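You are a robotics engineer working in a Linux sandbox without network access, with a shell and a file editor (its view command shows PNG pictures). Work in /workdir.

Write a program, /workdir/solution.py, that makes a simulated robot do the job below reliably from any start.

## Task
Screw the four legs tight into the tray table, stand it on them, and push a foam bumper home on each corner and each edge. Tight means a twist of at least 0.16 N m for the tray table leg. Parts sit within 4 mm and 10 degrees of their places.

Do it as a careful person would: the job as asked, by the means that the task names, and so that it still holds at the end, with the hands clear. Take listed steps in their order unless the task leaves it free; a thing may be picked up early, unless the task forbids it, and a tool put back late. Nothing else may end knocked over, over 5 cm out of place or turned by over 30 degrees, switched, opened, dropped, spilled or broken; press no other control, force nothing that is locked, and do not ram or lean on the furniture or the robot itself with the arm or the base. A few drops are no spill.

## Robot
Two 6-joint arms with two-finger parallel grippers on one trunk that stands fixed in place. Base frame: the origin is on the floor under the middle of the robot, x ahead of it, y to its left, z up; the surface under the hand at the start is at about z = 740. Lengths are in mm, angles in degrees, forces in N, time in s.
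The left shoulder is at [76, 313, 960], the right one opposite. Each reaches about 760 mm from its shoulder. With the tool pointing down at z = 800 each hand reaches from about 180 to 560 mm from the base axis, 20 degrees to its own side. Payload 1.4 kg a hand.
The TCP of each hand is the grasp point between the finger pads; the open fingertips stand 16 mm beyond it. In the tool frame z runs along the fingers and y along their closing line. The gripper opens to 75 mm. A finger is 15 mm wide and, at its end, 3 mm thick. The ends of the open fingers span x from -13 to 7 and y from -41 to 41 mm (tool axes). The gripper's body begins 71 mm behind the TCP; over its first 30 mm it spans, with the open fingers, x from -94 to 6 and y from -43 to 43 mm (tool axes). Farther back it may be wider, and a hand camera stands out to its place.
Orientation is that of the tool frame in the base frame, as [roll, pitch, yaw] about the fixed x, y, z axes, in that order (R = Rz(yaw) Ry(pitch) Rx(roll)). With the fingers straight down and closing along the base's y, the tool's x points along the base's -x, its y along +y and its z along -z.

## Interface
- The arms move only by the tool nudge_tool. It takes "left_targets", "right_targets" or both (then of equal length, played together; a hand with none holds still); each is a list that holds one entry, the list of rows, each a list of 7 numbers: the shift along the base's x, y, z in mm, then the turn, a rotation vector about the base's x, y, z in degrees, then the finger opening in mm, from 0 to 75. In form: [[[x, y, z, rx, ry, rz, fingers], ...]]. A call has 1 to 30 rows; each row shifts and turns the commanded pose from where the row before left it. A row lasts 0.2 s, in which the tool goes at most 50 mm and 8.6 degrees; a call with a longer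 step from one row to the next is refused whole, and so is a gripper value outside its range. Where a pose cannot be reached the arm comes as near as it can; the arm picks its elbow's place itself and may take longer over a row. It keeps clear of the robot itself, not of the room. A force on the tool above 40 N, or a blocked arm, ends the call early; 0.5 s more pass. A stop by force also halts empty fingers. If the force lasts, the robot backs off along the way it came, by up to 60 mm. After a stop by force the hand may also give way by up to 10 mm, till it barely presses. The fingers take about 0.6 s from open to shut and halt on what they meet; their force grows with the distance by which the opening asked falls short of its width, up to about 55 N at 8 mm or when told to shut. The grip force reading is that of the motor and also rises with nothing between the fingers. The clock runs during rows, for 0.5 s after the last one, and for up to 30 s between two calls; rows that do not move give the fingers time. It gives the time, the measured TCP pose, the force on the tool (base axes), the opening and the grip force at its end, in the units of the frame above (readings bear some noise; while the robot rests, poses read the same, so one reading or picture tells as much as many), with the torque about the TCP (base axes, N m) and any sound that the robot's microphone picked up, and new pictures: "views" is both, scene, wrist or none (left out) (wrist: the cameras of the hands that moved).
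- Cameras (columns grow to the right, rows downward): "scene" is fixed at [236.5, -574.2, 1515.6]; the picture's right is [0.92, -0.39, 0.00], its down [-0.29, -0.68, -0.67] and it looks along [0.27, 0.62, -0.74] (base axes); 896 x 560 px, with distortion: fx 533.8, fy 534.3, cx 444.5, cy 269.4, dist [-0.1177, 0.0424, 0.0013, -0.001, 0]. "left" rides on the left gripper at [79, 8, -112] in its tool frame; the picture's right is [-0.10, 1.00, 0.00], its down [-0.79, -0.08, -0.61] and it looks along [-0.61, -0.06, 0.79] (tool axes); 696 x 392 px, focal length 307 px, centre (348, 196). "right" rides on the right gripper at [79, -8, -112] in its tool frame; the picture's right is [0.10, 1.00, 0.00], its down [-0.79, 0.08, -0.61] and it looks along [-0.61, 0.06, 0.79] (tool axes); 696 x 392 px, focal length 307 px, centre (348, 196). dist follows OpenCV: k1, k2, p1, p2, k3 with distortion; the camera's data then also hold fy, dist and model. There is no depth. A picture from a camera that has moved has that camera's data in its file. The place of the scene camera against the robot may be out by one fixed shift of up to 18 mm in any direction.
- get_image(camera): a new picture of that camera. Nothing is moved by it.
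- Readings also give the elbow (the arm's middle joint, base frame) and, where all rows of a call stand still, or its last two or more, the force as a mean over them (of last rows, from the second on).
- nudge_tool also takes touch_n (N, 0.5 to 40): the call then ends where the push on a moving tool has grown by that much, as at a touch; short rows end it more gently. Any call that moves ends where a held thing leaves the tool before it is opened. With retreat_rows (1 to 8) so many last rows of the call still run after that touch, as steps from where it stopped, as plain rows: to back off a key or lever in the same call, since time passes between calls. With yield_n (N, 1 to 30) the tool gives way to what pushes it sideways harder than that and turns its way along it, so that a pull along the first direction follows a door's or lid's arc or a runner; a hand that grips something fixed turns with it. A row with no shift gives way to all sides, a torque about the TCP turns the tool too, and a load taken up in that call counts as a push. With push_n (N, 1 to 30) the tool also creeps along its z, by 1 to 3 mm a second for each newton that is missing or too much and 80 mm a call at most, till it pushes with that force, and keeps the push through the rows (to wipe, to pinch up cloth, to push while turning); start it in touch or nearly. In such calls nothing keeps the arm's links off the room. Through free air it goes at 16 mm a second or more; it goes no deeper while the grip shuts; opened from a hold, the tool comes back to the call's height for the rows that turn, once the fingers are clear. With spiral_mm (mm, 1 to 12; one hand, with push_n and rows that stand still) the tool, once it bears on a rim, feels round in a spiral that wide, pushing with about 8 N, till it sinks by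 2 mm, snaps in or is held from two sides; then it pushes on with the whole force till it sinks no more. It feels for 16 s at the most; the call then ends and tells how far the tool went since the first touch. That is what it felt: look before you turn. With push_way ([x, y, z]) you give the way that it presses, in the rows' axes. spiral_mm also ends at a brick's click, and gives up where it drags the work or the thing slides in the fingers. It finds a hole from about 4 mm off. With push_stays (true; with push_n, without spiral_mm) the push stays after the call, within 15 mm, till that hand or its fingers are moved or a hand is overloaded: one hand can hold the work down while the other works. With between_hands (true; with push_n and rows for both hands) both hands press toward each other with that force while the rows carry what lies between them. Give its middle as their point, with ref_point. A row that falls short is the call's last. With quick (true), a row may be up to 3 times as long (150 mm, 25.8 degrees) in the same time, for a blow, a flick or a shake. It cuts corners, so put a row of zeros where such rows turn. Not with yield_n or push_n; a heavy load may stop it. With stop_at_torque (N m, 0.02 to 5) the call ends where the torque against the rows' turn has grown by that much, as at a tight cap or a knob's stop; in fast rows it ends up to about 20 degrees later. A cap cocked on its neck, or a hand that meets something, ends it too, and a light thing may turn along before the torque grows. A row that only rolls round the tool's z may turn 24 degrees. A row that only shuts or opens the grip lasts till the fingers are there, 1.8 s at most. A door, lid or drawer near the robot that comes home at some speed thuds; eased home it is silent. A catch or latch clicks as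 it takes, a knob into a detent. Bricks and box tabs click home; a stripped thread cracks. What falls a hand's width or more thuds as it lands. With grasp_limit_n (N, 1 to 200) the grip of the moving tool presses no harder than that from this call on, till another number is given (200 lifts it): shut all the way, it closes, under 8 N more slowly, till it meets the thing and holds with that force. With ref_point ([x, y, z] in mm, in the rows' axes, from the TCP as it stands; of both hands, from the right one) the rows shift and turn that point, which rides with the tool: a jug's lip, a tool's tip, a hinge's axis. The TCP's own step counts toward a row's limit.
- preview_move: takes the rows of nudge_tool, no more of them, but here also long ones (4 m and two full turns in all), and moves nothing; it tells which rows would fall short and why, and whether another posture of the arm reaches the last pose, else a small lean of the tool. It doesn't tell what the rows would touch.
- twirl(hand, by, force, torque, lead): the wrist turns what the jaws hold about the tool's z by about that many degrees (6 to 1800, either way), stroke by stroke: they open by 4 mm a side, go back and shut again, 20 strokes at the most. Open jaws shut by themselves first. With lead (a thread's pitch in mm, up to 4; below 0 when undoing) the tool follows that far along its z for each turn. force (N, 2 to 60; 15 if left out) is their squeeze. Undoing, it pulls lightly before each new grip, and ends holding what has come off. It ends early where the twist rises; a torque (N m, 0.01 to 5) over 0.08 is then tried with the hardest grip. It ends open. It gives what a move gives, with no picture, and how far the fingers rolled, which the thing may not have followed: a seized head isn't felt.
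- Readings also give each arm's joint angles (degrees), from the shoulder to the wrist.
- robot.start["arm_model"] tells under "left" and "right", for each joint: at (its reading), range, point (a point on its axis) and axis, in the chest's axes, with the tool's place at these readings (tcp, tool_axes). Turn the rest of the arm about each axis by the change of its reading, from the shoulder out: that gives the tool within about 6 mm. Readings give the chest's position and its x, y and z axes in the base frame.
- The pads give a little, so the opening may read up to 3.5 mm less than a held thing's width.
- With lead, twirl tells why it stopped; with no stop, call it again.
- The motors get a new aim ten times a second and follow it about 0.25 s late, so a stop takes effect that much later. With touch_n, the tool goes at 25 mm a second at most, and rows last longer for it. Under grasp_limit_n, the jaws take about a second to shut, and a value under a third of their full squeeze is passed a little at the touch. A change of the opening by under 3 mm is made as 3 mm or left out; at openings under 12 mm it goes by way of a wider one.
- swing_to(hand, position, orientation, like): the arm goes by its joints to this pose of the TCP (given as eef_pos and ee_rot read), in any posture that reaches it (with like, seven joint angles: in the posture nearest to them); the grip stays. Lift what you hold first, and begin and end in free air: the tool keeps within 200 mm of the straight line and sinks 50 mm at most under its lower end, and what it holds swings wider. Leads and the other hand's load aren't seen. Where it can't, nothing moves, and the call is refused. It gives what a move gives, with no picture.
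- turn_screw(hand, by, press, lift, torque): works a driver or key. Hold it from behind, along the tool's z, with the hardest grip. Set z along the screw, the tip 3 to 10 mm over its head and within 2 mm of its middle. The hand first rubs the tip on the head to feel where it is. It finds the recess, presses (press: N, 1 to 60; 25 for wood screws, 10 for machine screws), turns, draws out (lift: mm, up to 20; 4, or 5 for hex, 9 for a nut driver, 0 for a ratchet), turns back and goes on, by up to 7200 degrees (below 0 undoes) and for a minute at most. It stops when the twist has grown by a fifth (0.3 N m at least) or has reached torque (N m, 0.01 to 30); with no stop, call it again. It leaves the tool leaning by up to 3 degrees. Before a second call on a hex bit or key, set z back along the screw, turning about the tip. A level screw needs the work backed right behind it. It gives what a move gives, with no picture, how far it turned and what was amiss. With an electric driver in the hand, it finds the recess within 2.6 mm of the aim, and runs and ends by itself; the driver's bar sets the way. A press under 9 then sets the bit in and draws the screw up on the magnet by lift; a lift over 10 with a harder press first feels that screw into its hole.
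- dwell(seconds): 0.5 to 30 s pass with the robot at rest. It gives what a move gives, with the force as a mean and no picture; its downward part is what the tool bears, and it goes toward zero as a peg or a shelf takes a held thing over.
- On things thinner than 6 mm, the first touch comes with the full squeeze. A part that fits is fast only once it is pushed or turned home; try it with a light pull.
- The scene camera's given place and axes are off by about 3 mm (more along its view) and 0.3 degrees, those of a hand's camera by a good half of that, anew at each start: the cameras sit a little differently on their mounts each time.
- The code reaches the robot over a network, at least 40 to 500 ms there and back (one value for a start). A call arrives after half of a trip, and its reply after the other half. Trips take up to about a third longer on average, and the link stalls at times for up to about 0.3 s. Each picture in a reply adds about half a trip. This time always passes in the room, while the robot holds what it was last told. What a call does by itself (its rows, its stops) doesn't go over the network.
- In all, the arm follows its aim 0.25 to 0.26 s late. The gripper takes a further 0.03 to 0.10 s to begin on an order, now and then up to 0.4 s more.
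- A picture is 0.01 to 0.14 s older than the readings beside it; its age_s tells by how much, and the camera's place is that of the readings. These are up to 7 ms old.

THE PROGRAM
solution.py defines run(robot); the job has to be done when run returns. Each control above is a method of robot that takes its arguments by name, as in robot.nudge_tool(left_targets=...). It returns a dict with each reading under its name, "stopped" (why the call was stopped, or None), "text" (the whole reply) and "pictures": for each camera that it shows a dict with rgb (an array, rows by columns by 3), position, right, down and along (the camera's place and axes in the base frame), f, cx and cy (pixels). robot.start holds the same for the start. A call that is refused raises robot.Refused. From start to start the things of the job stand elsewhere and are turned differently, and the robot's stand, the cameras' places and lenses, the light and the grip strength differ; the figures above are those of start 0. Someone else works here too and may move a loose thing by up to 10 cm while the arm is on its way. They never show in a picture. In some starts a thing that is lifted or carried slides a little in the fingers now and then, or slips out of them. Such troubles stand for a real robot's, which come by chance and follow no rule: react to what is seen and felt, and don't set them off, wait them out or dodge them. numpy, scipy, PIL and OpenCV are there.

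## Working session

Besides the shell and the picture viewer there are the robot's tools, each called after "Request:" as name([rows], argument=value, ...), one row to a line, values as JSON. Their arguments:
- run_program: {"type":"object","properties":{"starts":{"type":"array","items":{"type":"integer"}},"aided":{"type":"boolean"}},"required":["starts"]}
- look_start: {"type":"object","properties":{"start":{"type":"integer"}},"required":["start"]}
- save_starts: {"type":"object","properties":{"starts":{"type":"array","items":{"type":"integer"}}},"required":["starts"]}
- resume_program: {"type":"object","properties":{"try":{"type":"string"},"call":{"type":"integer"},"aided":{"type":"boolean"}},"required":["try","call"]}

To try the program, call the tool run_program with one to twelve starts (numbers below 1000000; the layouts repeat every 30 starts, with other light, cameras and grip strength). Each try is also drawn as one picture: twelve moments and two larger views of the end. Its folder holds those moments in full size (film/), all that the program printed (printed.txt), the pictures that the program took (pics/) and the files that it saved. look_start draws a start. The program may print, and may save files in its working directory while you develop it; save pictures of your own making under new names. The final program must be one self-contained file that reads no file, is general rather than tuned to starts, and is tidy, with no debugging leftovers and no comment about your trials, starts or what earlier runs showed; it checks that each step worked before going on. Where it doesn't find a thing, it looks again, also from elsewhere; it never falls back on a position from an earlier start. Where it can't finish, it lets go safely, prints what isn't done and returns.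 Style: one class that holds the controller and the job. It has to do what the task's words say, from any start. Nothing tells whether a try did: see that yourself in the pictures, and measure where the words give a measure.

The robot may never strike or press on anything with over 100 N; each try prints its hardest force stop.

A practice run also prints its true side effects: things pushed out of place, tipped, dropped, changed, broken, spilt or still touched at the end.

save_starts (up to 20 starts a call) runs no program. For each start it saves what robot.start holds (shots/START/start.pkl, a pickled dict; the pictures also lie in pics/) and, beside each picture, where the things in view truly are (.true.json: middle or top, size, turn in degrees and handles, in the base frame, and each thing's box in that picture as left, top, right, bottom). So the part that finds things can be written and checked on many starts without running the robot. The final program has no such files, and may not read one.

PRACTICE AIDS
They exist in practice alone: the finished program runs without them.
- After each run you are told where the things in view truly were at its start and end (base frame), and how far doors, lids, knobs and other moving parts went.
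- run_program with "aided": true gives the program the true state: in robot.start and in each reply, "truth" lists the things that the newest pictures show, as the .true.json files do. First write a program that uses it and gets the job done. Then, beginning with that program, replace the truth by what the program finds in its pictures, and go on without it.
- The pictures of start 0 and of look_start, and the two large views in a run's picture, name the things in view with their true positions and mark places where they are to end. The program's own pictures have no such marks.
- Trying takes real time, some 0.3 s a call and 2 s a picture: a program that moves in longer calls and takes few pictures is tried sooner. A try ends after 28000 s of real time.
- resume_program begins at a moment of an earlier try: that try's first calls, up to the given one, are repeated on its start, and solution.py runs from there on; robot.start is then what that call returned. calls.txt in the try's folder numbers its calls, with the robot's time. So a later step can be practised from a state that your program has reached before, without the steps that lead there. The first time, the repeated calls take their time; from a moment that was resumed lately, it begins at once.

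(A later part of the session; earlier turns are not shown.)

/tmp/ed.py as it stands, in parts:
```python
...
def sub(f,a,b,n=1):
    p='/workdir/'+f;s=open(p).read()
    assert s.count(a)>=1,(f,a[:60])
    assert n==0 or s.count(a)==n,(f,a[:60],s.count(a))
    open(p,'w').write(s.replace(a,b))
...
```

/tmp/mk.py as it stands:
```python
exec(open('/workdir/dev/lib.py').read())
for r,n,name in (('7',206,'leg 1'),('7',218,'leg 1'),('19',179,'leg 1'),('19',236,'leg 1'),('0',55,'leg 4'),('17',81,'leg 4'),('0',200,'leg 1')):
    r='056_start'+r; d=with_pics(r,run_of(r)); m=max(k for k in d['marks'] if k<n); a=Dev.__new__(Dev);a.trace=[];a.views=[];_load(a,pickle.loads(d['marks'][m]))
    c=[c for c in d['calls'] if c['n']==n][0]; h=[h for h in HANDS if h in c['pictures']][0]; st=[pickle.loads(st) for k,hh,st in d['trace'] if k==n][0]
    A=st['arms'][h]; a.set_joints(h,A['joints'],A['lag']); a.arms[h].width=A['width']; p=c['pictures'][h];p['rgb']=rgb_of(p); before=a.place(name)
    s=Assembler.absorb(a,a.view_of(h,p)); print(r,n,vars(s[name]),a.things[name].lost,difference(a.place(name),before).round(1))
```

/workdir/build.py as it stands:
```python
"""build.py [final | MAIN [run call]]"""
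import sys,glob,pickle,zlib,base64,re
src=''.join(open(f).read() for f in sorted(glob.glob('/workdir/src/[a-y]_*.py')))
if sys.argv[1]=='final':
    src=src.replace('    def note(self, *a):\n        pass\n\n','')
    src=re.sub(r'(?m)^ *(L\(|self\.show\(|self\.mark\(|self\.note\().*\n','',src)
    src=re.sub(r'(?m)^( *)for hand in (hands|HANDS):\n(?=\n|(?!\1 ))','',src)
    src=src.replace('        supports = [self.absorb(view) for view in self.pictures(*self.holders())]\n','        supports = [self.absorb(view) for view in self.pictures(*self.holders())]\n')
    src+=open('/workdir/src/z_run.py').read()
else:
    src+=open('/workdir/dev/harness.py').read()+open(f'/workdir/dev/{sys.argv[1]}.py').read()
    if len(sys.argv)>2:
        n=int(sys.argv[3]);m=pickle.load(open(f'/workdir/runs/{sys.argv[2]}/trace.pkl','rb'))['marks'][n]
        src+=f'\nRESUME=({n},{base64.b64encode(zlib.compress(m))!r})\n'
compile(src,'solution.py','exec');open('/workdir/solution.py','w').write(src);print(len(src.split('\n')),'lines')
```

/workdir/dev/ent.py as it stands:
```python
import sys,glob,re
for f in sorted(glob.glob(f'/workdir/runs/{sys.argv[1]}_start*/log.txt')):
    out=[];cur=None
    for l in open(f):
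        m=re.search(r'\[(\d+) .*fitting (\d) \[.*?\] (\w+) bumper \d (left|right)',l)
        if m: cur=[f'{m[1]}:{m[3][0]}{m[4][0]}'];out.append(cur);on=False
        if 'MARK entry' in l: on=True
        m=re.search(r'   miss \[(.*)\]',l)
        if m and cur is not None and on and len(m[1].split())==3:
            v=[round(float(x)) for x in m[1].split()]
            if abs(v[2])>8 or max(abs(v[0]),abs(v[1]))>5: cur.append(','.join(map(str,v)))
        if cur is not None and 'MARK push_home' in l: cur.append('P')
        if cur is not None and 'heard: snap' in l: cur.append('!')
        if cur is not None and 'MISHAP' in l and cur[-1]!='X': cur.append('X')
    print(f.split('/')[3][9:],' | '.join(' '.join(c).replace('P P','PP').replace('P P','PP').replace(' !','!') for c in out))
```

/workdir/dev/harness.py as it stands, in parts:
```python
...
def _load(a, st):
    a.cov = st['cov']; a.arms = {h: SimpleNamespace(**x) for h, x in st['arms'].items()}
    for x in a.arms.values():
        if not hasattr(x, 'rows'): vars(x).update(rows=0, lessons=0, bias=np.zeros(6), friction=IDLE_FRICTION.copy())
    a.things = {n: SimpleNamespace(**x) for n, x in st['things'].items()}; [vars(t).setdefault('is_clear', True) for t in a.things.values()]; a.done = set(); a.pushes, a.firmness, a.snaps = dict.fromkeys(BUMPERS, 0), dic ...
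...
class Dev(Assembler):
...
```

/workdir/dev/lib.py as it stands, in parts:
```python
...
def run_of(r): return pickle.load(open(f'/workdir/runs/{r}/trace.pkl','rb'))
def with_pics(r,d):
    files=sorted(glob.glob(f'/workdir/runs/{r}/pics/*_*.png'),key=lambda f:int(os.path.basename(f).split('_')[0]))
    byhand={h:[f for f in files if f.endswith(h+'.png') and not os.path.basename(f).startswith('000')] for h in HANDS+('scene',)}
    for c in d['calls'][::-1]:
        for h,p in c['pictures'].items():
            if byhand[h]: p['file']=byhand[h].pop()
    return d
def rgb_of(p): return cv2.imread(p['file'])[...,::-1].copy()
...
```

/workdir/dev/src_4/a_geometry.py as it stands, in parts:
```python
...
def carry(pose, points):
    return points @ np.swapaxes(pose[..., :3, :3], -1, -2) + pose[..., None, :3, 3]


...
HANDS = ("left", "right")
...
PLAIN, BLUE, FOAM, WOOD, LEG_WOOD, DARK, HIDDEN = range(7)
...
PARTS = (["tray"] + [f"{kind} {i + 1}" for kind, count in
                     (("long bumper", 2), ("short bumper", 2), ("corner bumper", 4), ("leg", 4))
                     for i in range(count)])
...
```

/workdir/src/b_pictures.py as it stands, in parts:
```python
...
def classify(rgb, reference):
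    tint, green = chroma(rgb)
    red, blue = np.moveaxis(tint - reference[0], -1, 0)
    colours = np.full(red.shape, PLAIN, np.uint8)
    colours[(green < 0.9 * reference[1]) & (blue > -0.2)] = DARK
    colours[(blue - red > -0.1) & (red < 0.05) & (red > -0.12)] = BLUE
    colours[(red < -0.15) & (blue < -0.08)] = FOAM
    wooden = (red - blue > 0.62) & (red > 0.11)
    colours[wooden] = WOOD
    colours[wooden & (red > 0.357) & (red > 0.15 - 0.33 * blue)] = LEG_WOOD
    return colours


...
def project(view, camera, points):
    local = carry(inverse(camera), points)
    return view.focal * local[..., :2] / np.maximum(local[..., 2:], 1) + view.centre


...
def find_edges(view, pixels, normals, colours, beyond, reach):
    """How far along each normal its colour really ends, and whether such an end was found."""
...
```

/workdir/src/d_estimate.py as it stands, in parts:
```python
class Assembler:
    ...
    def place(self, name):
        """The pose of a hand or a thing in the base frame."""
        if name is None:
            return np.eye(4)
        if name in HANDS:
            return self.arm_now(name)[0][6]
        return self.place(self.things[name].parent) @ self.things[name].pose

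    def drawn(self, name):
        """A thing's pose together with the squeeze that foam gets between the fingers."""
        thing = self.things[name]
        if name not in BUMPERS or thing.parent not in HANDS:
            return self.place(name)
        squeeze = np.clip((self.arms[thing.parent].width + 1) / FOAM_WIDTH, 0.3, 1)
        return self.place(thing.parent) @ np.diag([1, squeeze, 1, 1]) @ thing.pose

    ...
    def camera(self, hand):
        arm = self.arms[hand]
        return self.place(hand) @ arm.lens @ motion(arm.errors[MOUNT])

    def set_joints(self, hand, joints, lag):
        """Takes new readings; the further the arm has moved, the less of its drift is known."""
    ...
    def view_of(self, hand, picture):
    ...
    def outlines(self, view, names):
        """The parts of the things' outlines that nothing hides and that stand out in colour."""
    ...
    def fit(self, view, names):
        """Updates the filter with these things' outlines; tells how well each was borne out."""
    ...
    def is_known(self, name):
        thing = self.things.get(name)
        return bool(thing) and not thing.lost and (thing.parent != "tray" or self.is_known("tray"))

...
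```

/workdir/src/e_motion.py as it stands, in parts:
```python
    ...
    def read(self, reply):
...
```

```bash
cd /workdir; cat dev/ov.py; cat > /tmp/mk2.py <<'EOF'
exec(open('/workdir/dev/lib.py').read())
tiles=[]
for r,n,name in (('7',218,'leg 1'),('19',179,'leg 1'),('0',55,'leg 4'),('0',200,'leg 1')):
    r='056_start'+r; d=with_pics(r,run_of(r)); m=max(k for k in d['marks'] if k<n); a=Dev.__new__(Dev);a.trace=[];a.views=[];_load(a,pickle.loads(d['marks'][m]))
    c=[c for c in d['calls'] if c['n']==n][0]; h=[h for h in HANDS if h in c['pictures']][0]; st=[pickle.loads(st) for k,hh,st in d['trace'] if k==n][0]
    A=st['arms'][h]; a.set_joints(h,A['joints'],A['lag']); a.arms[h].width=A['width']; p=c['pictures'][h];p['rgb']=rgb_of(p); before=a.place(name)
    v=a.view_of(h,p); names=[x for x in ['board']+PARTS if a.is_known(x)]
    a.fit(v,names)
    o=a.outlines(v,names)[name]; cam=a.camera(h); px=project(v,cam,carry(a.drawn(name),o[0]))
    dist,found=find_edges(v,px,o[1],o[2],o[4],np.full(len(px),2.6)); ok=found&(np.abs(dist)<1.6)
    pal=np.array([[128,128,128],[60,60,200],[200,200,100],[200,100,0],[0,200,0],[20,20,20],[255,0,255]],np.uint8)
    print(PLAIN,BLUE,WOOD,LEG_WOOD,FOAM,DARK,HIDDEN)
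    im=p['rgb'].copy(); cl=pal[v.colours]
    for q,k in zip(px,ok):
        for I in (im,cl): cv2.circle(I,tuple(int(round(x)) for x in q),1,(255,255,255) if k else (255,0,0),-1)
    x0,y0=np.clip(px.mean(0)-[170,130],0,[696-340,392-260]).astype(int)
    tiles.append(np.vstack([im[y0:y0+260,x0:x0+340],cl[y0:y0+260,x0:x0+340]]))
cv2.imwrite('/workdir/pics/o.png',np.hstack(tiles)[...,::-1])
EOF
python3 /tmp/mk2.py
```

```text
"""ov.py RUN n1 n2 ... [s=scale] [c=x0,y0,x1,y1] [k=columns]"""
exec(open('/workdir/dev/lib.py').read())
r=sys.argv[1];d=with_pics(r,run_of(r));opt=dict(x.split('=') for x in sys.argv[2:] if '=' in x);ims=[];sc=int(opt.get('s',1))
for n in [int(x) for x in sys.argv[2:] if '=' not in x]:
    for m,h,st in {(m,h):(m,h,st) for m,h,st in d["trace"]}.values():
        if m!=n: continue
        st=pickle.loads(st);st['cov']=None;a=Dev.__new__(Dev);_load(a,st);p=[c for c in d['calls'] if c['n']==n][0]['pictures'][h];p['rgb']=rgb_of(p)
        im=overlay(a,a.view_of(h,p),p['rgb'],sc) if 'raw' not in opt else cv2.resize(p['rgb'][...,::-1],None,fx=sc,fy=sc,interpolation=cv2.INTER_CUBIC)
        if 'c' in opt: x0,y0,x1,y1=[int(v)*sc for v in opt['c'].split(',')];im=im[y0:y1,x0:x1].copy()
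        cv2.putText(im,f'{n}{h[0]}',(5,20),0,.7,(255,255,255),2);ims.append(im)
k=int(opt.get('k',2));ims+=[0*ims[0]]*(-len(ims)%k)
cv2.imwrite('pics/o.png',np.vstack([np.hstack(ims[i:i+k]) for i in range(0,len(ims),k)]))
0 1 3 4 2 5 6
0 1 3 4 2 5 6
0 1 3 4 2 5 6
0 1 3 4 2 5 6
```

View /workdir/pics/o.png

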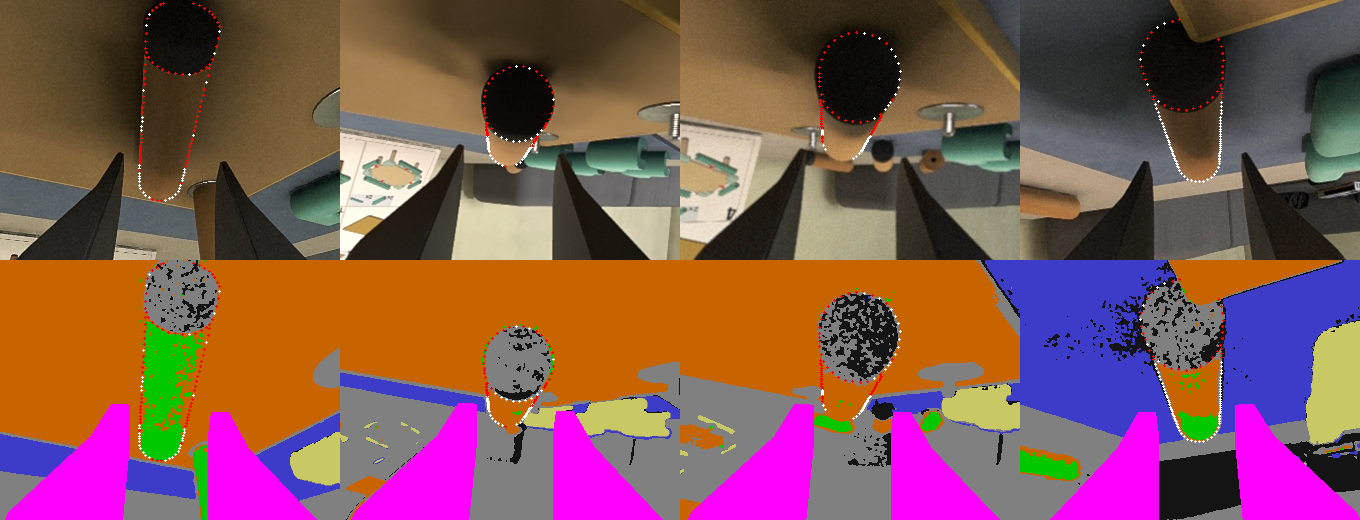

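```bash
cd /workdir; exec 2>&1; python3 - <<'EOF'
exec(open('/workdir/dev/ed.py').read())
sub('src/b_pictures.py','''    colours[(green < 0.9 * reference[1]) & (blue > -0.2)] = DARK
''','''    colours[(green < 0.9 * reference[1]) & (blue > -0.2) | (green < 0.3 * reference[1])] = DARK
''')
EOF
python3 build.py m_all; python3 /tmp/mk.py; python3 /tmp/mk2.py
```

```text
2950 lines
056_start7 206 {'pixels': np.float64(422.90224650644416), 'share': np.float64(0.6144016046294715), 'worst': np.float64(0.4938871458763206)} False [ 0.2 -0.2 -0.1  1.8  1.6 -0.2]
056_start7 218 {'pixels': np.float64(396.5403225846776), 'share': np.float64(0.6403486112080176), 'worst': np.float64(0.6218497941677634)} False [ 0.3 -0.5 -0.1 -1.5 -0.8 -0.1]
056_start19 179 {'pixels': np.float64(322.04063047202305), 'share': np.float64(0.6137430262795461), 'worst': np.float64(0.5884756271568391)} False [-0.7  0.   0.2 -0.4 -0.6  0.1]
056_start19 236 {'pixels': np.float64(283.06767397440325), 'share': np.float64(0.585375717418778), 'worst': np.float64(0.5900668823061616)} False [ 0.  -0.1  0.1 -0.1 -0.1 -0. ]
056_start0 55 {'pixels': np.float64(346.45041192777603), 'share': np.float64(0.9262829573025607), 'worst': np.float64(0.8888355898565352)} False [-3.7 -3.7  1.3 -0.6  0.7  0.2]
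056_start17 81 {'pixels': np.float64(378.94989201130227), 'share': np.float64(0.6459581567968862), 'worst': np.float64(0.642232678617932)} False [-0.  -0.1  0.2  1.7 -0.3  0. ]
056_start0 200 {'pixels': np.float64(388.7302074602817), 'share': np.float64(0.6498326553227733), 'worst': np.float64(0.5530354521403009)} False [ 0.6 -0.6 -1.3 -1.6  1.1 -0.5]
0 1 3 4 2 5 6
0 1 3 4 2 5 6
0 1 3 4 2 5 6
0 1 3 4 2 5 6
```

View /workdir/pics/o.png

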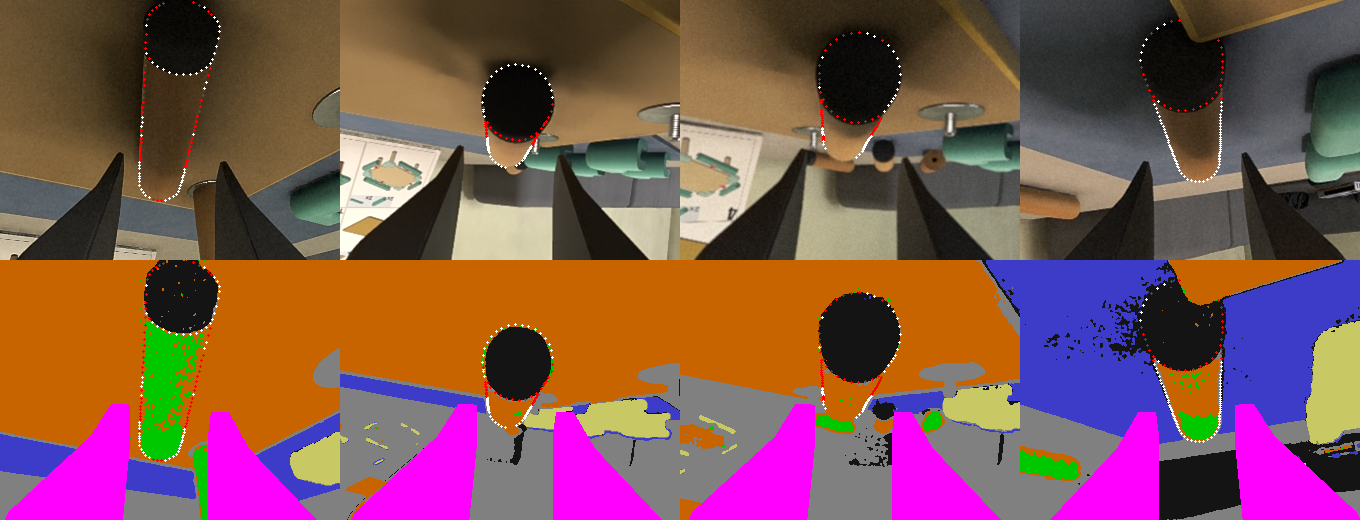

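```bash
cd /workdir; cat src/e_motion.py; cat dev/m_exp.py; cat dev/x.sh
```

```text
    # ------------------------------------------------------------------------------------ moving

    def read(self, reply):
        self.snaps += "snap" in reply["text"]
        for hand, arm in self.arms.items():
            joints, finer = from_readings(hand, reply[hand + "_joint angles"]), solve(hand, read_pose(reply, hand))
            joints = finer if np.abs(finer - joints).max() < 0.4 else joints
            arm.width = reply[hand + "_grip_width"]
            if np.abs(joints - arm.joints).max() + np.abs(arm.command - joints - arm.lag).max() > 0.02:
                self.set_joints(hand, joints, arm.command - joints)

    def take_over(self, hand):
        """Commands the arm to where it is: a stop, or many rows, leave its command unknown."""
        arm = self.arms[hand]
        arm.command = arm.aim = np.clip(arm.joints, LOWEST, HIGHEST)
        arm.load, arm.way, arm.lag, arm.placed = np.zeros(6), np.zeros(6), np.zeros(6), None
        arm.rows = 0
        pose = tool(hand, arm.command)
        angles = Rotation.from_matrix(pose[:3, :3]).as_euler("xyz", degrees=True)
        try:
            self.read(self.robot.swing_to(hand=hand, position=pose[:3, 3].tolist(),
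                                          orientation=angles.tolist(),
                                          like=to_readings(hand, arm.command)))
        except self.robot.Refused:
            pass

    def friction(self, hand, joints):
        """How far each joint's command has to lead for it to move."""
        return self.arms[hand].friction + LOADED_FRICTION * np.abs(own_weight(chain(hand, joints)))

    def rows_for(self, tracks, hold, stretch=1):
        """Turns tracks of aims and loads into rows that make up for friction and the slow wrist."""
        commands = {}
        for hand, track in tracks.items():
            arm = self.arms[hand]
            track = np.concatenate([track, track[-1:].repeat(hold, 0)])
            steps = np.diff(track, axis=0)[:, :6]
            lead = np.concatenate([(steps[:-1] + steps[1:]) / 2, np.zeros((1, 6))]) * LEAD_ROWS
            commands[hand] = [arm.command]
            for point, step, ahead, friction in zip(track[1:], steps, lead, self.friction(hand, track[1:, :6])):
                arm.way = np.where(np.abs(step) > 0.01, np.sign(step), arm.way)
                commands[hand].append(np.clip(
                    point[:6] + point[6:] + ahead + arm.bias + arm.way * friction, LOWEST, HIGHEST))
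            arm.rows += len(steps)
            arm.aim, arm.load, arm.command = track[-1, :6], track[-1, 6:], commands[hand][-1]
        for _ in range(6):
            poses = {hand: tool(hand, np.array(joints)) for hand, joints in commands.items()}
            rows = {hand: difference(pose[1:], pose[:-1]) for hand, pose in poses.items()}
            too_long = np.any([(length(row[:, :3]) > 49 * stretch) | (length(row[:, 3:]) > 8.5 * stretch)
                               for row in rows.values()], 0)
            if not too_long.any():
                break
            for joints in commands.values():
                for i in np.flatnonzero(too_long)[::-1]:
                    joints.insert(i + 1, (joints[i] + joints[i + 1]) / 2)
        return {hand: np.c_[row, np.full(len(row), self.arms[hand].opening)] for hand, row in rows.items()}

    def send(self, rows, **options):
        """Plays rows, and tells why they were cut short if they were; both arms are then taken over."""
        count = len(next(iter(rows.values())))
        for first in range(0, count, 30):
            targets = {hand + "_targets": [row[first:first + 30].tolist()] for hand, row in rows.items()}
            self.reply = self.robot.nudge_tool(**targets, **options)
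            self.read(self.reply)
            trouble = self.reply["stopped"] or "out of reach" * ("out of reach" in self.reply["text"])
            if not trouble and first + 30 >= count and any(self.is_astray(hand) for hand in rows):
                trouble = "the arm didn't follow"
            if trouble:
                for hand in HANDS if self.reply["stopped"] else rows:
                    self.take_over(hand)
                return trouble
        return None

    def is_astray(self, hand):
        arm = self.arms[hand]
        return not arm.load.any() and np.abs(arm.aim - arm.joints).max() > 12

    def drive(self, paths, pace=1.0, hold=1, loads=None, fingers=(None, None), at_once=False,
              least=1e-3, may_stop=False, **options):
        """Moves arms together through joint angles.

        Loads are command offsets that make forces; fingers are openings for before and after;
        least is the least number of rows for each step.  At once means in one call: an arm that
        ends a call under a heavy load counts as blocked.  A move that may stop tells why it did.
        """
        points = {}
        for hand, path in paths.items():
            arm, path = self.arms[hand], np.reshape(path, (-1, 6))
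            load = np.broadcast_to(0 if loads is None else loads[hand], path.shape)
            start = np.r_[arm.joints if loads is None else arm.aim, arm.load]
            points[hand] = np.vstack([start, np.c_[path, load]])
            arm.opening = arm.opening if fingers[0] is None else float(fingers[0])
        rows_needed = least
        for hand, track in points.items():
            poses = tool(hand, track[:, :6] + track[:, 6:])
            steps = difference(poses[1:], poses[:-1])
            rows_needed = np.maximum(rows_needed, np.max(
                [length(steps[:, :3]) / 38, length(steps[:, 3:]) / 6.5,
                 np.abs(np.diff(track, axis=0)).max(1) / 7], 0) / pace)
        clock = np.r_[0, np.cumsum(rows_needed)]
        if at_once:
            clock *= min(1, 22.9 / clock[-1])
        parts, is_quick = int(np.ceil(clock[-1] / 23)), bool(pace > 1.1)
        before = {hand: self.arms[hand].joints for hand in paths}
        for part in range(parts):
            count = int(np.ceil(clock[-1] / parts * 1.1 + min(clock[-1], 1.5) - 0.3)) or 1
            speeds = np.minimum(np.minimum(np.arange(count) + 1, count - np.arange(count)), 2.5)
            times = (part + np.r_[0, np.cumsum(speeds)] / speeds.sum()) * clock[-1] / parts
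            tracks = {hand: np.transpose([np.interp(times, clock, column) for column in track.T])
                      for hand, track in points.items()}
            rows = self.rows_for(tracks, hold if part == parts - 1 else 0, 3 if is_quick else 1)
            for hand in paths:
                if part == 0 and fingers[0] is not None:
                    rows[hand] = np.vstack([self.finger_row(hand, fingers[0]), rows[hand]])
                if part == parts - 1 and fingers[1] is not None:
                    rows[hand] = np.vstack([rows[hand], self.finger_row(hand, fingers[1])])
            stopped = self.send(rows, **options, **({"quick": True} if is_quick else {}))
            if stopped and may_stop:
                return stopped
            if stopped:
                raise RuntimeError(f"a move was stopped: {stopped}")
        if loads is None and hold >= 2 and fingers[1] is None:
            for hand in paths:
                self.learn_friction(hand, before[hand])
        return None

    def learn_friction(self, hand, before):
        arm = self.arms[hand]
        miss = (arm.aim - arm.joints) * (np.abs(arm.aim - before) > 1)
        if np.abs(miss).max() < 1.6:
            arm.lessons += 1
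            miss *= max(1 / (arm.lessons + 5), 0.05)
            arm.bias = np.clip(arm.bias + miss, -0.8, 0.8)
            arm.friction = np.clip(arm.friction + miss * arm.way, 0.4 * IDLE_FRICTION, 2 * IDLE_FRICTION)

    def settle(self, hand, pose, tolerances, tries=3):
        """Corrects the tool till it is within these tolerances of a pose; gives the share that it misses by."""
        arm = self.arms[hand]
        for attempt in range(tries + 1):
            miss = np.abs(difference(pose, self.place(hand)) / tolerances).max()
            if miss < 1 or attempt == tries:
                return miss
            step = self.joints_for(hand, pose, arm.lag) - arm.joints
            worth_it = np.abs(step) > np.array([0.2, 0.1, 0.1, 0.3, 0.3, 0.5])
            start = np.where(worth_it, arm.joints, arm.aim)
            trim = np.where(step * arm.way > 0, arm.load + arm.aim - start, arm.load * ~worth_it)
            self.send(self.rows_for({hand: np.c_[[start, start + worth_it * step], [trim, trim]]}, 2))

    def glide(self, hand, poses, pace=0.4, hold=2, **options):
        """Moves the tool straight to a pose, or through several."""
        if poses.ndim == 2:
            poses = straight(self.place(hand), poses, 4)
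        return self.drive({hand: self.joint_path(hand, poses)}, pace, hold, **options)

    def within_reach(self, hand, poses):
        """The poses, leaned about the fingers as far as it takes to keep the elbow and the wrist off their stops."""
        leans = np.arange(0, 20.0)[:, None]
        outward = shift(*poses[:, :3, 3].T) @ spin(2, heading(poses[:, :3, 3] - BASE[hand]))
        options = outward @ spin(1, -leans) @ inverse(outward) @ poses
        joints = solve(hand, inverse(self.footing(hand)) @ options)
        excess = np.maximum(STRETCHED - joints[..., 2], 0) + np.maximum(joints[..., 3] - CROOKED, 0)
        return options[np.argmin(excess + leans / 4, 0), np.arange(len(poses))]

    def joint_path(self, hand, poses, loads=0.0):
        """The readings along a way, with the backlash that each joint's direction brings."""
        arm, poses = self.arms[hand], self.within_reach(hand, poses)
        steps = np.diff(self.joints_for(hand, np.concatenate([[self.place(hand)], poses])), axis=0)
        ways = np.where(np.abs(steps) > 0.02, np.sign(steps), arm.way)
        return self.joints_for(hand, poses, ways * FRICTION + loads)

    def exert(self, moves, pace=0.4, hold=1, **options):
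        """Moves tools together; moves gives each hand's poses, and the forces and moments to exert there."""
        paths, loads = {}, {}
        for hand, (poses, forces, *moments) in moves.items():
            frames = chain(hand, self.joints_for(hand, self.within_reach(hand, poses)))
            twisting = sum((joint_axes(frames) * moment[..., None, :]).sum(-1) for moment in moments)
            loads[hand] = (torques(frames, frames[:, 6, :3, 3], forces) + twisting) / STIFFNESS
            paths[hand] = self.joint_path(hand, poses, loads[hand])
        return self.drive(paths, pace, hold, loads, **options)

    def relax(self, *hands):
        """Takes the strain out of arms that press on something."""
        for hand in hands:
            self.arms[hand].way = np.zeros(6)
        self.drive({hand: self.arms[hand].joints for hand in hands})

    def finger_row(self, hand, opening):
        self.arms[hand].opening = float(opening)
        return np.array([[0] * 6 + [opening]], float)

    def grip(self, hand, opening, **options):
        """Sets the fingers and gives the width that they come to."""
        self.send({hand: self.finger_row(hand, opening)}, **options)
        return self.arms[hand].width

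    def pictures(self, *hands):
        self.send({hand: self.finger_row(hand, self.arms[hand].opening) for hand in hands}, views="wrist")
        return [self.view_of(hand, self.reply["pictures"][hand]) for hand in hands]

    def look(self, hand):
        """Takes a picture and tells how well it bears out each thing."""
        return self.absorb(self.pictures(hand)[0])

    # ---------------------------------------------------------------------------------- planning

    def riders(self, name):
        """All things that move with this hand or thing."""
        return [rider for child, thing in self.things.items() if thing.parent == name
                for rider in [child] + self.riders(child)]

    def spheres_of(self, names, frame=None):
        """The spheres that cover these things, in the frame of a hand, a thing or the base."""
        return np.concatenate([np.zeros((0, 4))] + [
            placed_spheres(inverse(self.place(frame)) @ self.place(name),
                           SHAPES[self.things[name].kind].spheres) for name in names])

    def spheres_now(self, hand):
        return arm_spheres(self.arm_now(hand)[0], self.arms[hand].width)

    def gap_from(self, names, spheres):
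        """The least distance of each set of spheres from these things."""
        flat, gaps = spheres.reshape(-1, 4), [np.full(spheres.shape[:-1], 99.0)]
        low, high = (flat[:, :3] - flat[:, 3:]).min(0), (flat[:, :3] + flat[:, 3:]).max(0)
        for name in names:
            pose = self.place(name)
            for part in SHAPES[self.things[name].kind].solids:
                middle = (pose @ part.frame)[:3, 3]
                if length(middle - np.clip(middle, low, high)) < length(part.half) + 40:
                    gaps.append(gap_to(part, pose, spheres))
        return np.min(gaps, (0, -1))

    def floor(self, spheres):
        """The height of the board where a sphere is over it or next to it, and else that of the desk."""
        board = np.abs(spheres[..., :2] - self.place("board")[:2, 3])
        return np.where((board < BOARD_HALF + 3 + spheres[..., 3:]).all(-1), BOARD_TOP, DESK)

    def clearance(self, spheres, ignore=(), floor=True):
        """The least distance of each set of spheres from the things, the desk and the robot's stand."""
        gaps = [gap_to(part, np.eye(4), spheres) for part in ROBOT_SOLIDS]
        if floor:
            gaps.append(spheres[..., 2] - spheres[..., 3] - self.floor(spheres))
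        if self.things["tray"].lost:
            top = self.spheres_of(self.table_parts())[:, 2].max() + 15
            gaps.append(gap_to(solid((-280, 280), (-280, 280), (0, top), True),
                               shift(*self.place("tray")[:2, 3], 0), spheres))
        names = [name for name in self.things if name not in ignore]
        return np.minimum(np.min(gaps, (0, -1)), self.gap_from(names, spheres))

    def spheres_at(self, hand, joints, opening):
        spheres = arm_spheres(self.frames(hand, joints), opening)
        spheres[..., 3] += np.clip(spheres[..., 3] - 6, 0, 4)
        return spheres

    def spheres_taken(self, hand):
        """The room that an arm takes up, and where the robot itself believes it to be."""
        arm = self.arms[hand]
        return np.concatenate([self.spheres_now(hand)[SPARSE], arm_spheres(chain(hand, arm.command), arm.width)[SPARSE]])

    def arm_clearance(self, hand, joints, opening, ignore=(), other=True):
        """The clearance of an arm at these readings; what it holds isn't counted."""
        spheres = self.spheres_at(hand, joints, opening)
        gaps = np.minimum(self.clearance(spheres, list(ignore) + self.riders(hand)), gap_to_self(hand, joints) + 10)
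        if other:
            gaps = np.minimum(gaps, between(spheres[..., SPARSE, :], self.spheres_taken(OTHER[hand])) - ARM_GAP + 10)
        return gaps

    def way_clearance(self, hand, joints):
        """The clearance of an arm and of what it holds, at each of these readings."""
        arm, riders = self.arms[hand], self.riders(hand)
        gaps = self.arm_clearance(hand, joints, max(arm.width, arm.opening))
        if riders:
            spheres = placed_spheres(self.frames(hand, joints)[..., 6, :, :], self.spheres_of(riders, hand))
            gaps = np.minimum(gaps, self.clearance(spheres, riders))
            gaps = np.minimum(gaps, between(spheres, self.spheres_now(OTHER[hand])[SPARSE]) - 15)
        return gaps

    def route(self, hand, goal):
        """A path of joint angles to the goal that keeps clear of everything, or None."""
        start = self.arms[hand].joints
        ends = np.array([start, goal])
        end_gaps, poses = self.way_clearance(hand, ends), self.frames(hand, ends)[:, 6]

        def raised(end, height, back=0):
            shares = np.array([1, 0.75, 0.5])
            options = self.joints_for(hand, shift(0, 0, height * shares) @ poses[end] @ shift(0, 0, -back * shares))
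            fine = slack(options) > -25
            return np.clip(options[np.argmax(fine)], LOWEST + 2, HIGHEST - 2) if fine.any() else ends[end]

        detours = [[]] + [[raised(0, first), raised(1, second)] for first, second in
                          ((40, 40), (100, 40), (40, 100), (100, 100), (170, 170))]
        for count in range(120):
            lifts = self.random.uniform(-20, (140, 70), (2, 2)).clip(0)
            middle = (start + goal) / 2 + self.random.normal([0, -20, -10, 0, 0, 0], [15, 15, 15, 15, 15, 30])
            detours.append([raised(0, *lifts[0]), *[np.clip(middle, LOWEST + 5, HIGHEST - 5)] * (count % 2),
                            raised(1, *lifts[1])])
        best, least = None, -8
        for detour in detours:
            path = subdivided(np.array([start, *detour, goal]), 2.5)
            run = np.r_[0, np.cumsum(length(np.diff(tool(hand, path)[:, :3, 3], axis=0)))]
            needed = np.minimum(22, np.minimum(end_gaps[0] - 2 + run / 6, end_gaps[1] - 2 + (run[-1] - run) / 6))
            spare = (self.way_clearance(hand, path) - needed).min()
            if spare > least:
                best, least = path[1:], spare
            if spare >= 0:
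                break
        return best

    def travel(self, hand, goal, hold=1, room=90):
        """Takes an arm to these joint angles, moving the other one out of the way if need be."""
        other = OTHER[hand]
        may_move = not self.arms[other].held
        if self.arms[hand].rows > 150:
            self.take_over(hand)
        if may_move and between(self.spheres_at(hand, goal, 50), self.spheres_now(other)) < room:
            self.park(other)
        path = self.route(hand, goal)
        if path is None and may_move:
            self.park(other)
        self.follow(hand, self.way_out(hand, goal) if path is None else path, hold)

    def way_out(self, hand, goal):
        """A route to the goal; a hand that is hemmed in first backs off."""
        path = self.route(hand, goal)
        if path is None and self.way_clearance(hand, self.arms[hand].joints) < 22:
            self.back_off(hand)
            path = self.route(hand, goal)
        if path is None:
            raise RuntimeError(f"the {hand} arm has no free way")
        return path

    def follow(self, hand, path, hold):
        """Goes along a route, the slower the nearer it comes to something."""
        joints = np.vstack([self.arms[hand].joints, path])
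        steps = length(np.diff(self.spheres_at(hand, joints, 0)[:, [0, 34, 46], :3], axis=0)).max(1)
        gaps = ndimage.minimum_filter1d(self.way_clearance(hand, joints), 3)[1:]
        pace = 1.0 if self.arms[hand].held else 1.4
        self.drive({hand: path}, pace, hold, least=pace * steps / np.interp(gaps, (3, 12, 22), (12, 25, 80)) + 1e-3)

    def is_parked(self, hand):
        return np.abs(self.arms[hand].joints - PARKED * MIRROR[hand]).max() < 6

    def park(self, hand):
        if not self.is_parked(hand):
            self.follow(hand, self.way_out(hand, PARKED * MIRROR[hand]), 0)

    def rate(self, hand, poses):
        """The joint angles for sequences of poses, and how awkward each is: infinite if out of reach."""
        true = solve(hand, inverse(self.footing(hand)) @ poses)
        rough = true - self.arms[hand].errors[ZERO]
        room = slack(rough).min(-1)
        cost = (np.maximum(9 - room, 0) ** 2 / 20 + (np.abs(rough[..., 4]).max(-1) / 70) ** 4
                + (np.abs(rough[..., 5]).max(-1) / 130) ** 2
                + (np.maximum(STRETCHED + 24 - true[..., 2].min(-1), 0) / 12) ** 2
                + (np.maximum(true[..., 3].max(-1) - CROOKED + 8, 0) / 8) ** 2)
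        return rough, np.where(room > 2.5, cost, np.inf)

    def feasible(self, hand, poses, costs, opening, ignore=(), margin=2.5, enough=40, carried=None):
        """The costs of sequences of poses, with awkwardness and closeness added; the cheapest only.

        Carried gives things that move along, and their motion at each pose of the sequence.
        """
        costs, checked = costs + self.rate(hand, poses)[1], np.full(len(poses), np.inf)
        order = np.argsort(costs)[:min(3000, np.isfinite(costs).sum())]
        batch = max(20, 500 // poses.shape[1])
        for first in range(0, len(order), batch):
            chosen = order[first:first + batch]
            joints = self.joints_for(hand, poses[chosen])
            spheres = self.spheres_at(hand, joints, opening)
            gaps = self.clearance(spheres, [*ignore, *self.riders(hand), *(carried[0] if carried else ())])
            gaps = np.minimum(gaps, gap_to_self(hand, joints) - 7)
            if carried:
                gaps = np.minimum(gaps, self.gap_from(carried[0], placed_spheres(inverse(carried[1]), spheres)))
            gaps = gaps.min(-1)
            checked[chosen] = np.where(gaps > margin, costs[chosen] + 4 / np.maximum(gaps, 1), np.inf)
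            if np.isfinite(checked).sum() >= enough:
                break
        return checked

    # ----------------------------------------------------------------------------------- finding

    def survey(self):
        """Looks over the desk from several sides, finds all things and calibrates the arms."""
        for hand in HANDS:
            self.take_over(hand)
            self.arms[hand].opening = 0.0
        views = []
        for joints in SURVEY:
            self.drive({hand: joints * MIRROR[hand] for hand in HANDS}, hold=2)
            views += self.pictures(*HANDS)
        if not self.search("board", views):
            raise RuntimeError("the work board was not found")
        for name in PARTS[:1] + ["leaflet"] + PARTS[1:]:
            if not self.search(name, views):
                self.lose(name)
        self.revisit(views, [name for name in self.things if self.is_known(name)])
        self.views = views

def main(a):
    hand=[h for h in HANDS if a.arms[h].held in BUMPERS][0]; name=a.arms[hand].held; kind=a.things[name].kind
    index=min(a.free_seats(kind),key=lambda i:length(a.lying(name,i)[:3,3])); upright=a.upright(name); E=ENTRIES[kind]
    i=np.argmin(length(difference(upright@E.grasp,inverse(a.things[name].pose))))
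    entry=SimpleNamespace(**{k:v[i] for k,v in vars(E).items()})
    a.work_onto_rim(SimpleNamespace(name=name,index=index,hand=hand,entry=entry))
    for _ in range(5):
        if name not in a.done: a.attempt(a.next_step)
#!/bin/bash
# x.sh RUN : entries and pushes, short
grep -E "   miss| rim |MISH|heard|pushing|STOPPED" /workdir/runs/$1/log.txt | sed -e 's/\[(.*)\] //; s/q \[.*//; s/array//; s/ bumper//; s/  */ /g; s/, \[[0-9. ,-]*\], [-0-9.]*)$//' | cut -c1-${W:-110}
```

```bash
cd /workdir; python3 dev/ent.py 056 | cut -c1-330 | head -60; cat dev/pu.py; python3 dev/pu.py 056_start4 056_start10 056_start12 056_start13 056_start0 056_start3 056_start22 | cut -c1-220
```

```text
0 362:cl P! | 387:cl -9,0,0 P! | 424:cr P! | 458:cr -12,1,0 -10,1,0 -13,2,0 -12,2,0 -11,-1,0 P! | 502:lr PP! | 554:ll 4,-15,-3 1,-10,2 2,-9,2 PPP! | 610:sr -10,-1,-1 PPPP! | 676:sl -9,-4,-1 PPP!
1 291:cl X | 308:cl X | 325:cl X | 391:cl P! | 414:cl PP! | 459:cr 0,-13,0 P! | 494:cr P! | 521:lr PP! | 559:lr -6,1,-23 0,4,-22 1,5,-20 X | 604:sr P! X | 644:sl -4,-18,-4 -4,-18,-3 -4,-18,-4 X | 696:sl 7,0,-1 PPPP! X
10 276:cl P! | 301:cl -12,0,0 P! | 342:cr P! | 393:cr -6,0,0 PP! | 427:ll -7,-9,1 -5,-8,0 PPPPPP! | 512:ll P! | 541:sr PP! | 583:sl -6,-6,-1 -6,-5,-1 PP X
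12 412:cl P! | 435:cl -13,-1,0 -12,1,0 P! | 482:cr P! | 516:cr -9,3,0 PP! | 549:ll -2,-9,-24 -14,-9,-24 PP X | 678:ll -3,-8,4 -3,-8,4 P! | 708:sr -6,0,-1 P X PPPP! | 796:sl 6,-20,-4 5,-21,-5 5,-21,-2 X | 850:sl PPP! X
13 333:cl P! | 356:cl P! | 393:cr P! | 429:cr PPP! | 474:lr 1,-6,-1 1,-6,-1 P! | 514:ll X | 520:ll -7,-12,2 -6,-11,5 -6,-10,6 -5,-9,9 PPPPPPPPPPPPP X
17 341:cl X | 357:cl X | 376:cl X | 393:cl X | 409:cl X | 424:cl X
19 
22 267:cl P! | 302:cr P! | 337:cr -12,0,1 -8,-2,0 P! | 374:cl X | 379:cl PP! | 422:ll 9,-1,0 PPP! | 479:ll 0,-1,-23 -10,0,1 X PPP! | 546:sr -11,4,0 PPP! | 602:sl -4,-19,-3 -4,-19,-4 -4,-18,-2 X | 659:sl 7,1,-1 PPP!
3 273:cl P! | 298:cr P! | 325:cl P! | 362:cr P! | 387:lr PP! | 436:lr -8,-6,1 -8,-5,2 P X P X PP! | 518:sr 8,-4,-1 PPP! | 571:sl PPP!
4 345:cl P! | 369:cl -13,-2,-1 P! | 410:cr P! | 453:cr PP! | 485:ll -5,-12,2 -4,-11,3 -4,-11,2 -4,-10,2 PP X P X P X P X P X P X P X
7 
9 367:cl X | 375:cl P! | 401:cl PP! X P X P X P X P X P X P X
"""pu.py RUN..: true lying of edge bumpers before each push"""
import sys,re
for r in sys.argv[1:]:
    cur=None;last=''
    for l in open(f'/workdir/runs/{r}/log.txt'):
        m=re.search(r'\[(\d+) .*fitting (\d) \[.*?\] (\w+) bumper \d (left|right)',l)
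        if m:
            if cur: print(cur)
            cur=f'{r[9:]} {m[1]}:{m[3][0]}{m[2]}{m[4][0]}' if m[3]!='corner' else None
        if not cur: continue
        m=re.search(r"\('true', array\(\[(.*?)\]\), (-?\d+)",l)
        if m: v=[round(float(x)) for x in m[1].split(',')];last=f'{v[0]},{v[1]},{m[2]}°'
        if 'MARK push_home' in l: cur+=' '+last+' P'
        if 'heard: snap' in l: cur+='!'
        if 'heard: pop' in l: cur+='(pop)'
        if 'MISHAP' in l: cur+=' X'
    if cur: print(cur)
4 485:l1l 1,-30,10° P 2,-27,10° P X 2,-27,10° P X 2,-27,10° P X 2,-27,10° P X 2,-27,10° P X 2,-27,10° P X 2,-27,10° P X
10 427:l0l 0,-38,15° P -6,-23,8° P 5,-27,13° P 0,-15,-4° P(pop) -4,-14,-2° P -2,-9,0° P!
10 512:l1l 4,-33,14° P!
10 541:s0r 3,-19,19° P 1,0,0° P!
10 583:s1l -2,-26,20° P -3,-13,14° P X X X X X X
12 549:l0l -4,-43,16° P -11,-22,4° P X X X X
12 678:l0l 3,-30,9° P!
12 708:s0r -1,-22,19° P X -22,-16,16° P -19,-16,16° P -12,-15,15° P 2,-13,13° P!
12 796:s1l X
12 850:s1l 0,-22,18° P -4,-13,14° P 2,-13,13° P! X X X X X X X X
13 474:l1r -4,-34,-15° P!
13 514:l0l X
13 520:l0l -1,-37,12° P 2,-31,12° P 4,-26,11° P -2,-16,-7° P -1,-17,-7° P -2,-19,-5° P -3,-18,-5° P -3,-20,-5° P -3,-20,-6° P -3,-25,-8° P -4,-27,-9° P 0,-11,2° P(pop) 3,-10,1° P X
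0 502:l1r -2,-29,-15° P -1,0,0° P!
0 554:l0l 1,-38,13° P -1,-28,15° P 3,-27,15° P!
0 610:s0r -4,-23,19° P -6,-14,15° P 0,-10,10° P -2,0,0° P!
0 676:s1l -6,-24,17° P -8,-15,14° P 2,-9,9° P!
3 387:l1r -4,-34,-15° P 0,0,0° P!
3 436:l0r 12,-40,-14° P X 11,-41,-15° P X 18,-15,-7° P -1,-12,-7° P!
3 518:s0r 5,-23,-18° P 10,-15,-14° P -2,-14,-14° P!
3 571:s1l -2,-19,-19° P 2,-14,-14° P 1,-13,-13° P!
22 422:l0l 2,-24,-11° P 3,-13,-8° P -3,-14,-8° P!
22 479:l1l X -6,-32,15° P -7,-14,8° P 2,-15,9° P!
22 546:s1r -6,-20,20° P -11,-16,15° P 2,-13,13° P!
22 602:s0l X
22 659:s0l 1,-22,-20° P 6,-14,-14° P -2,-12,-12° P!
```

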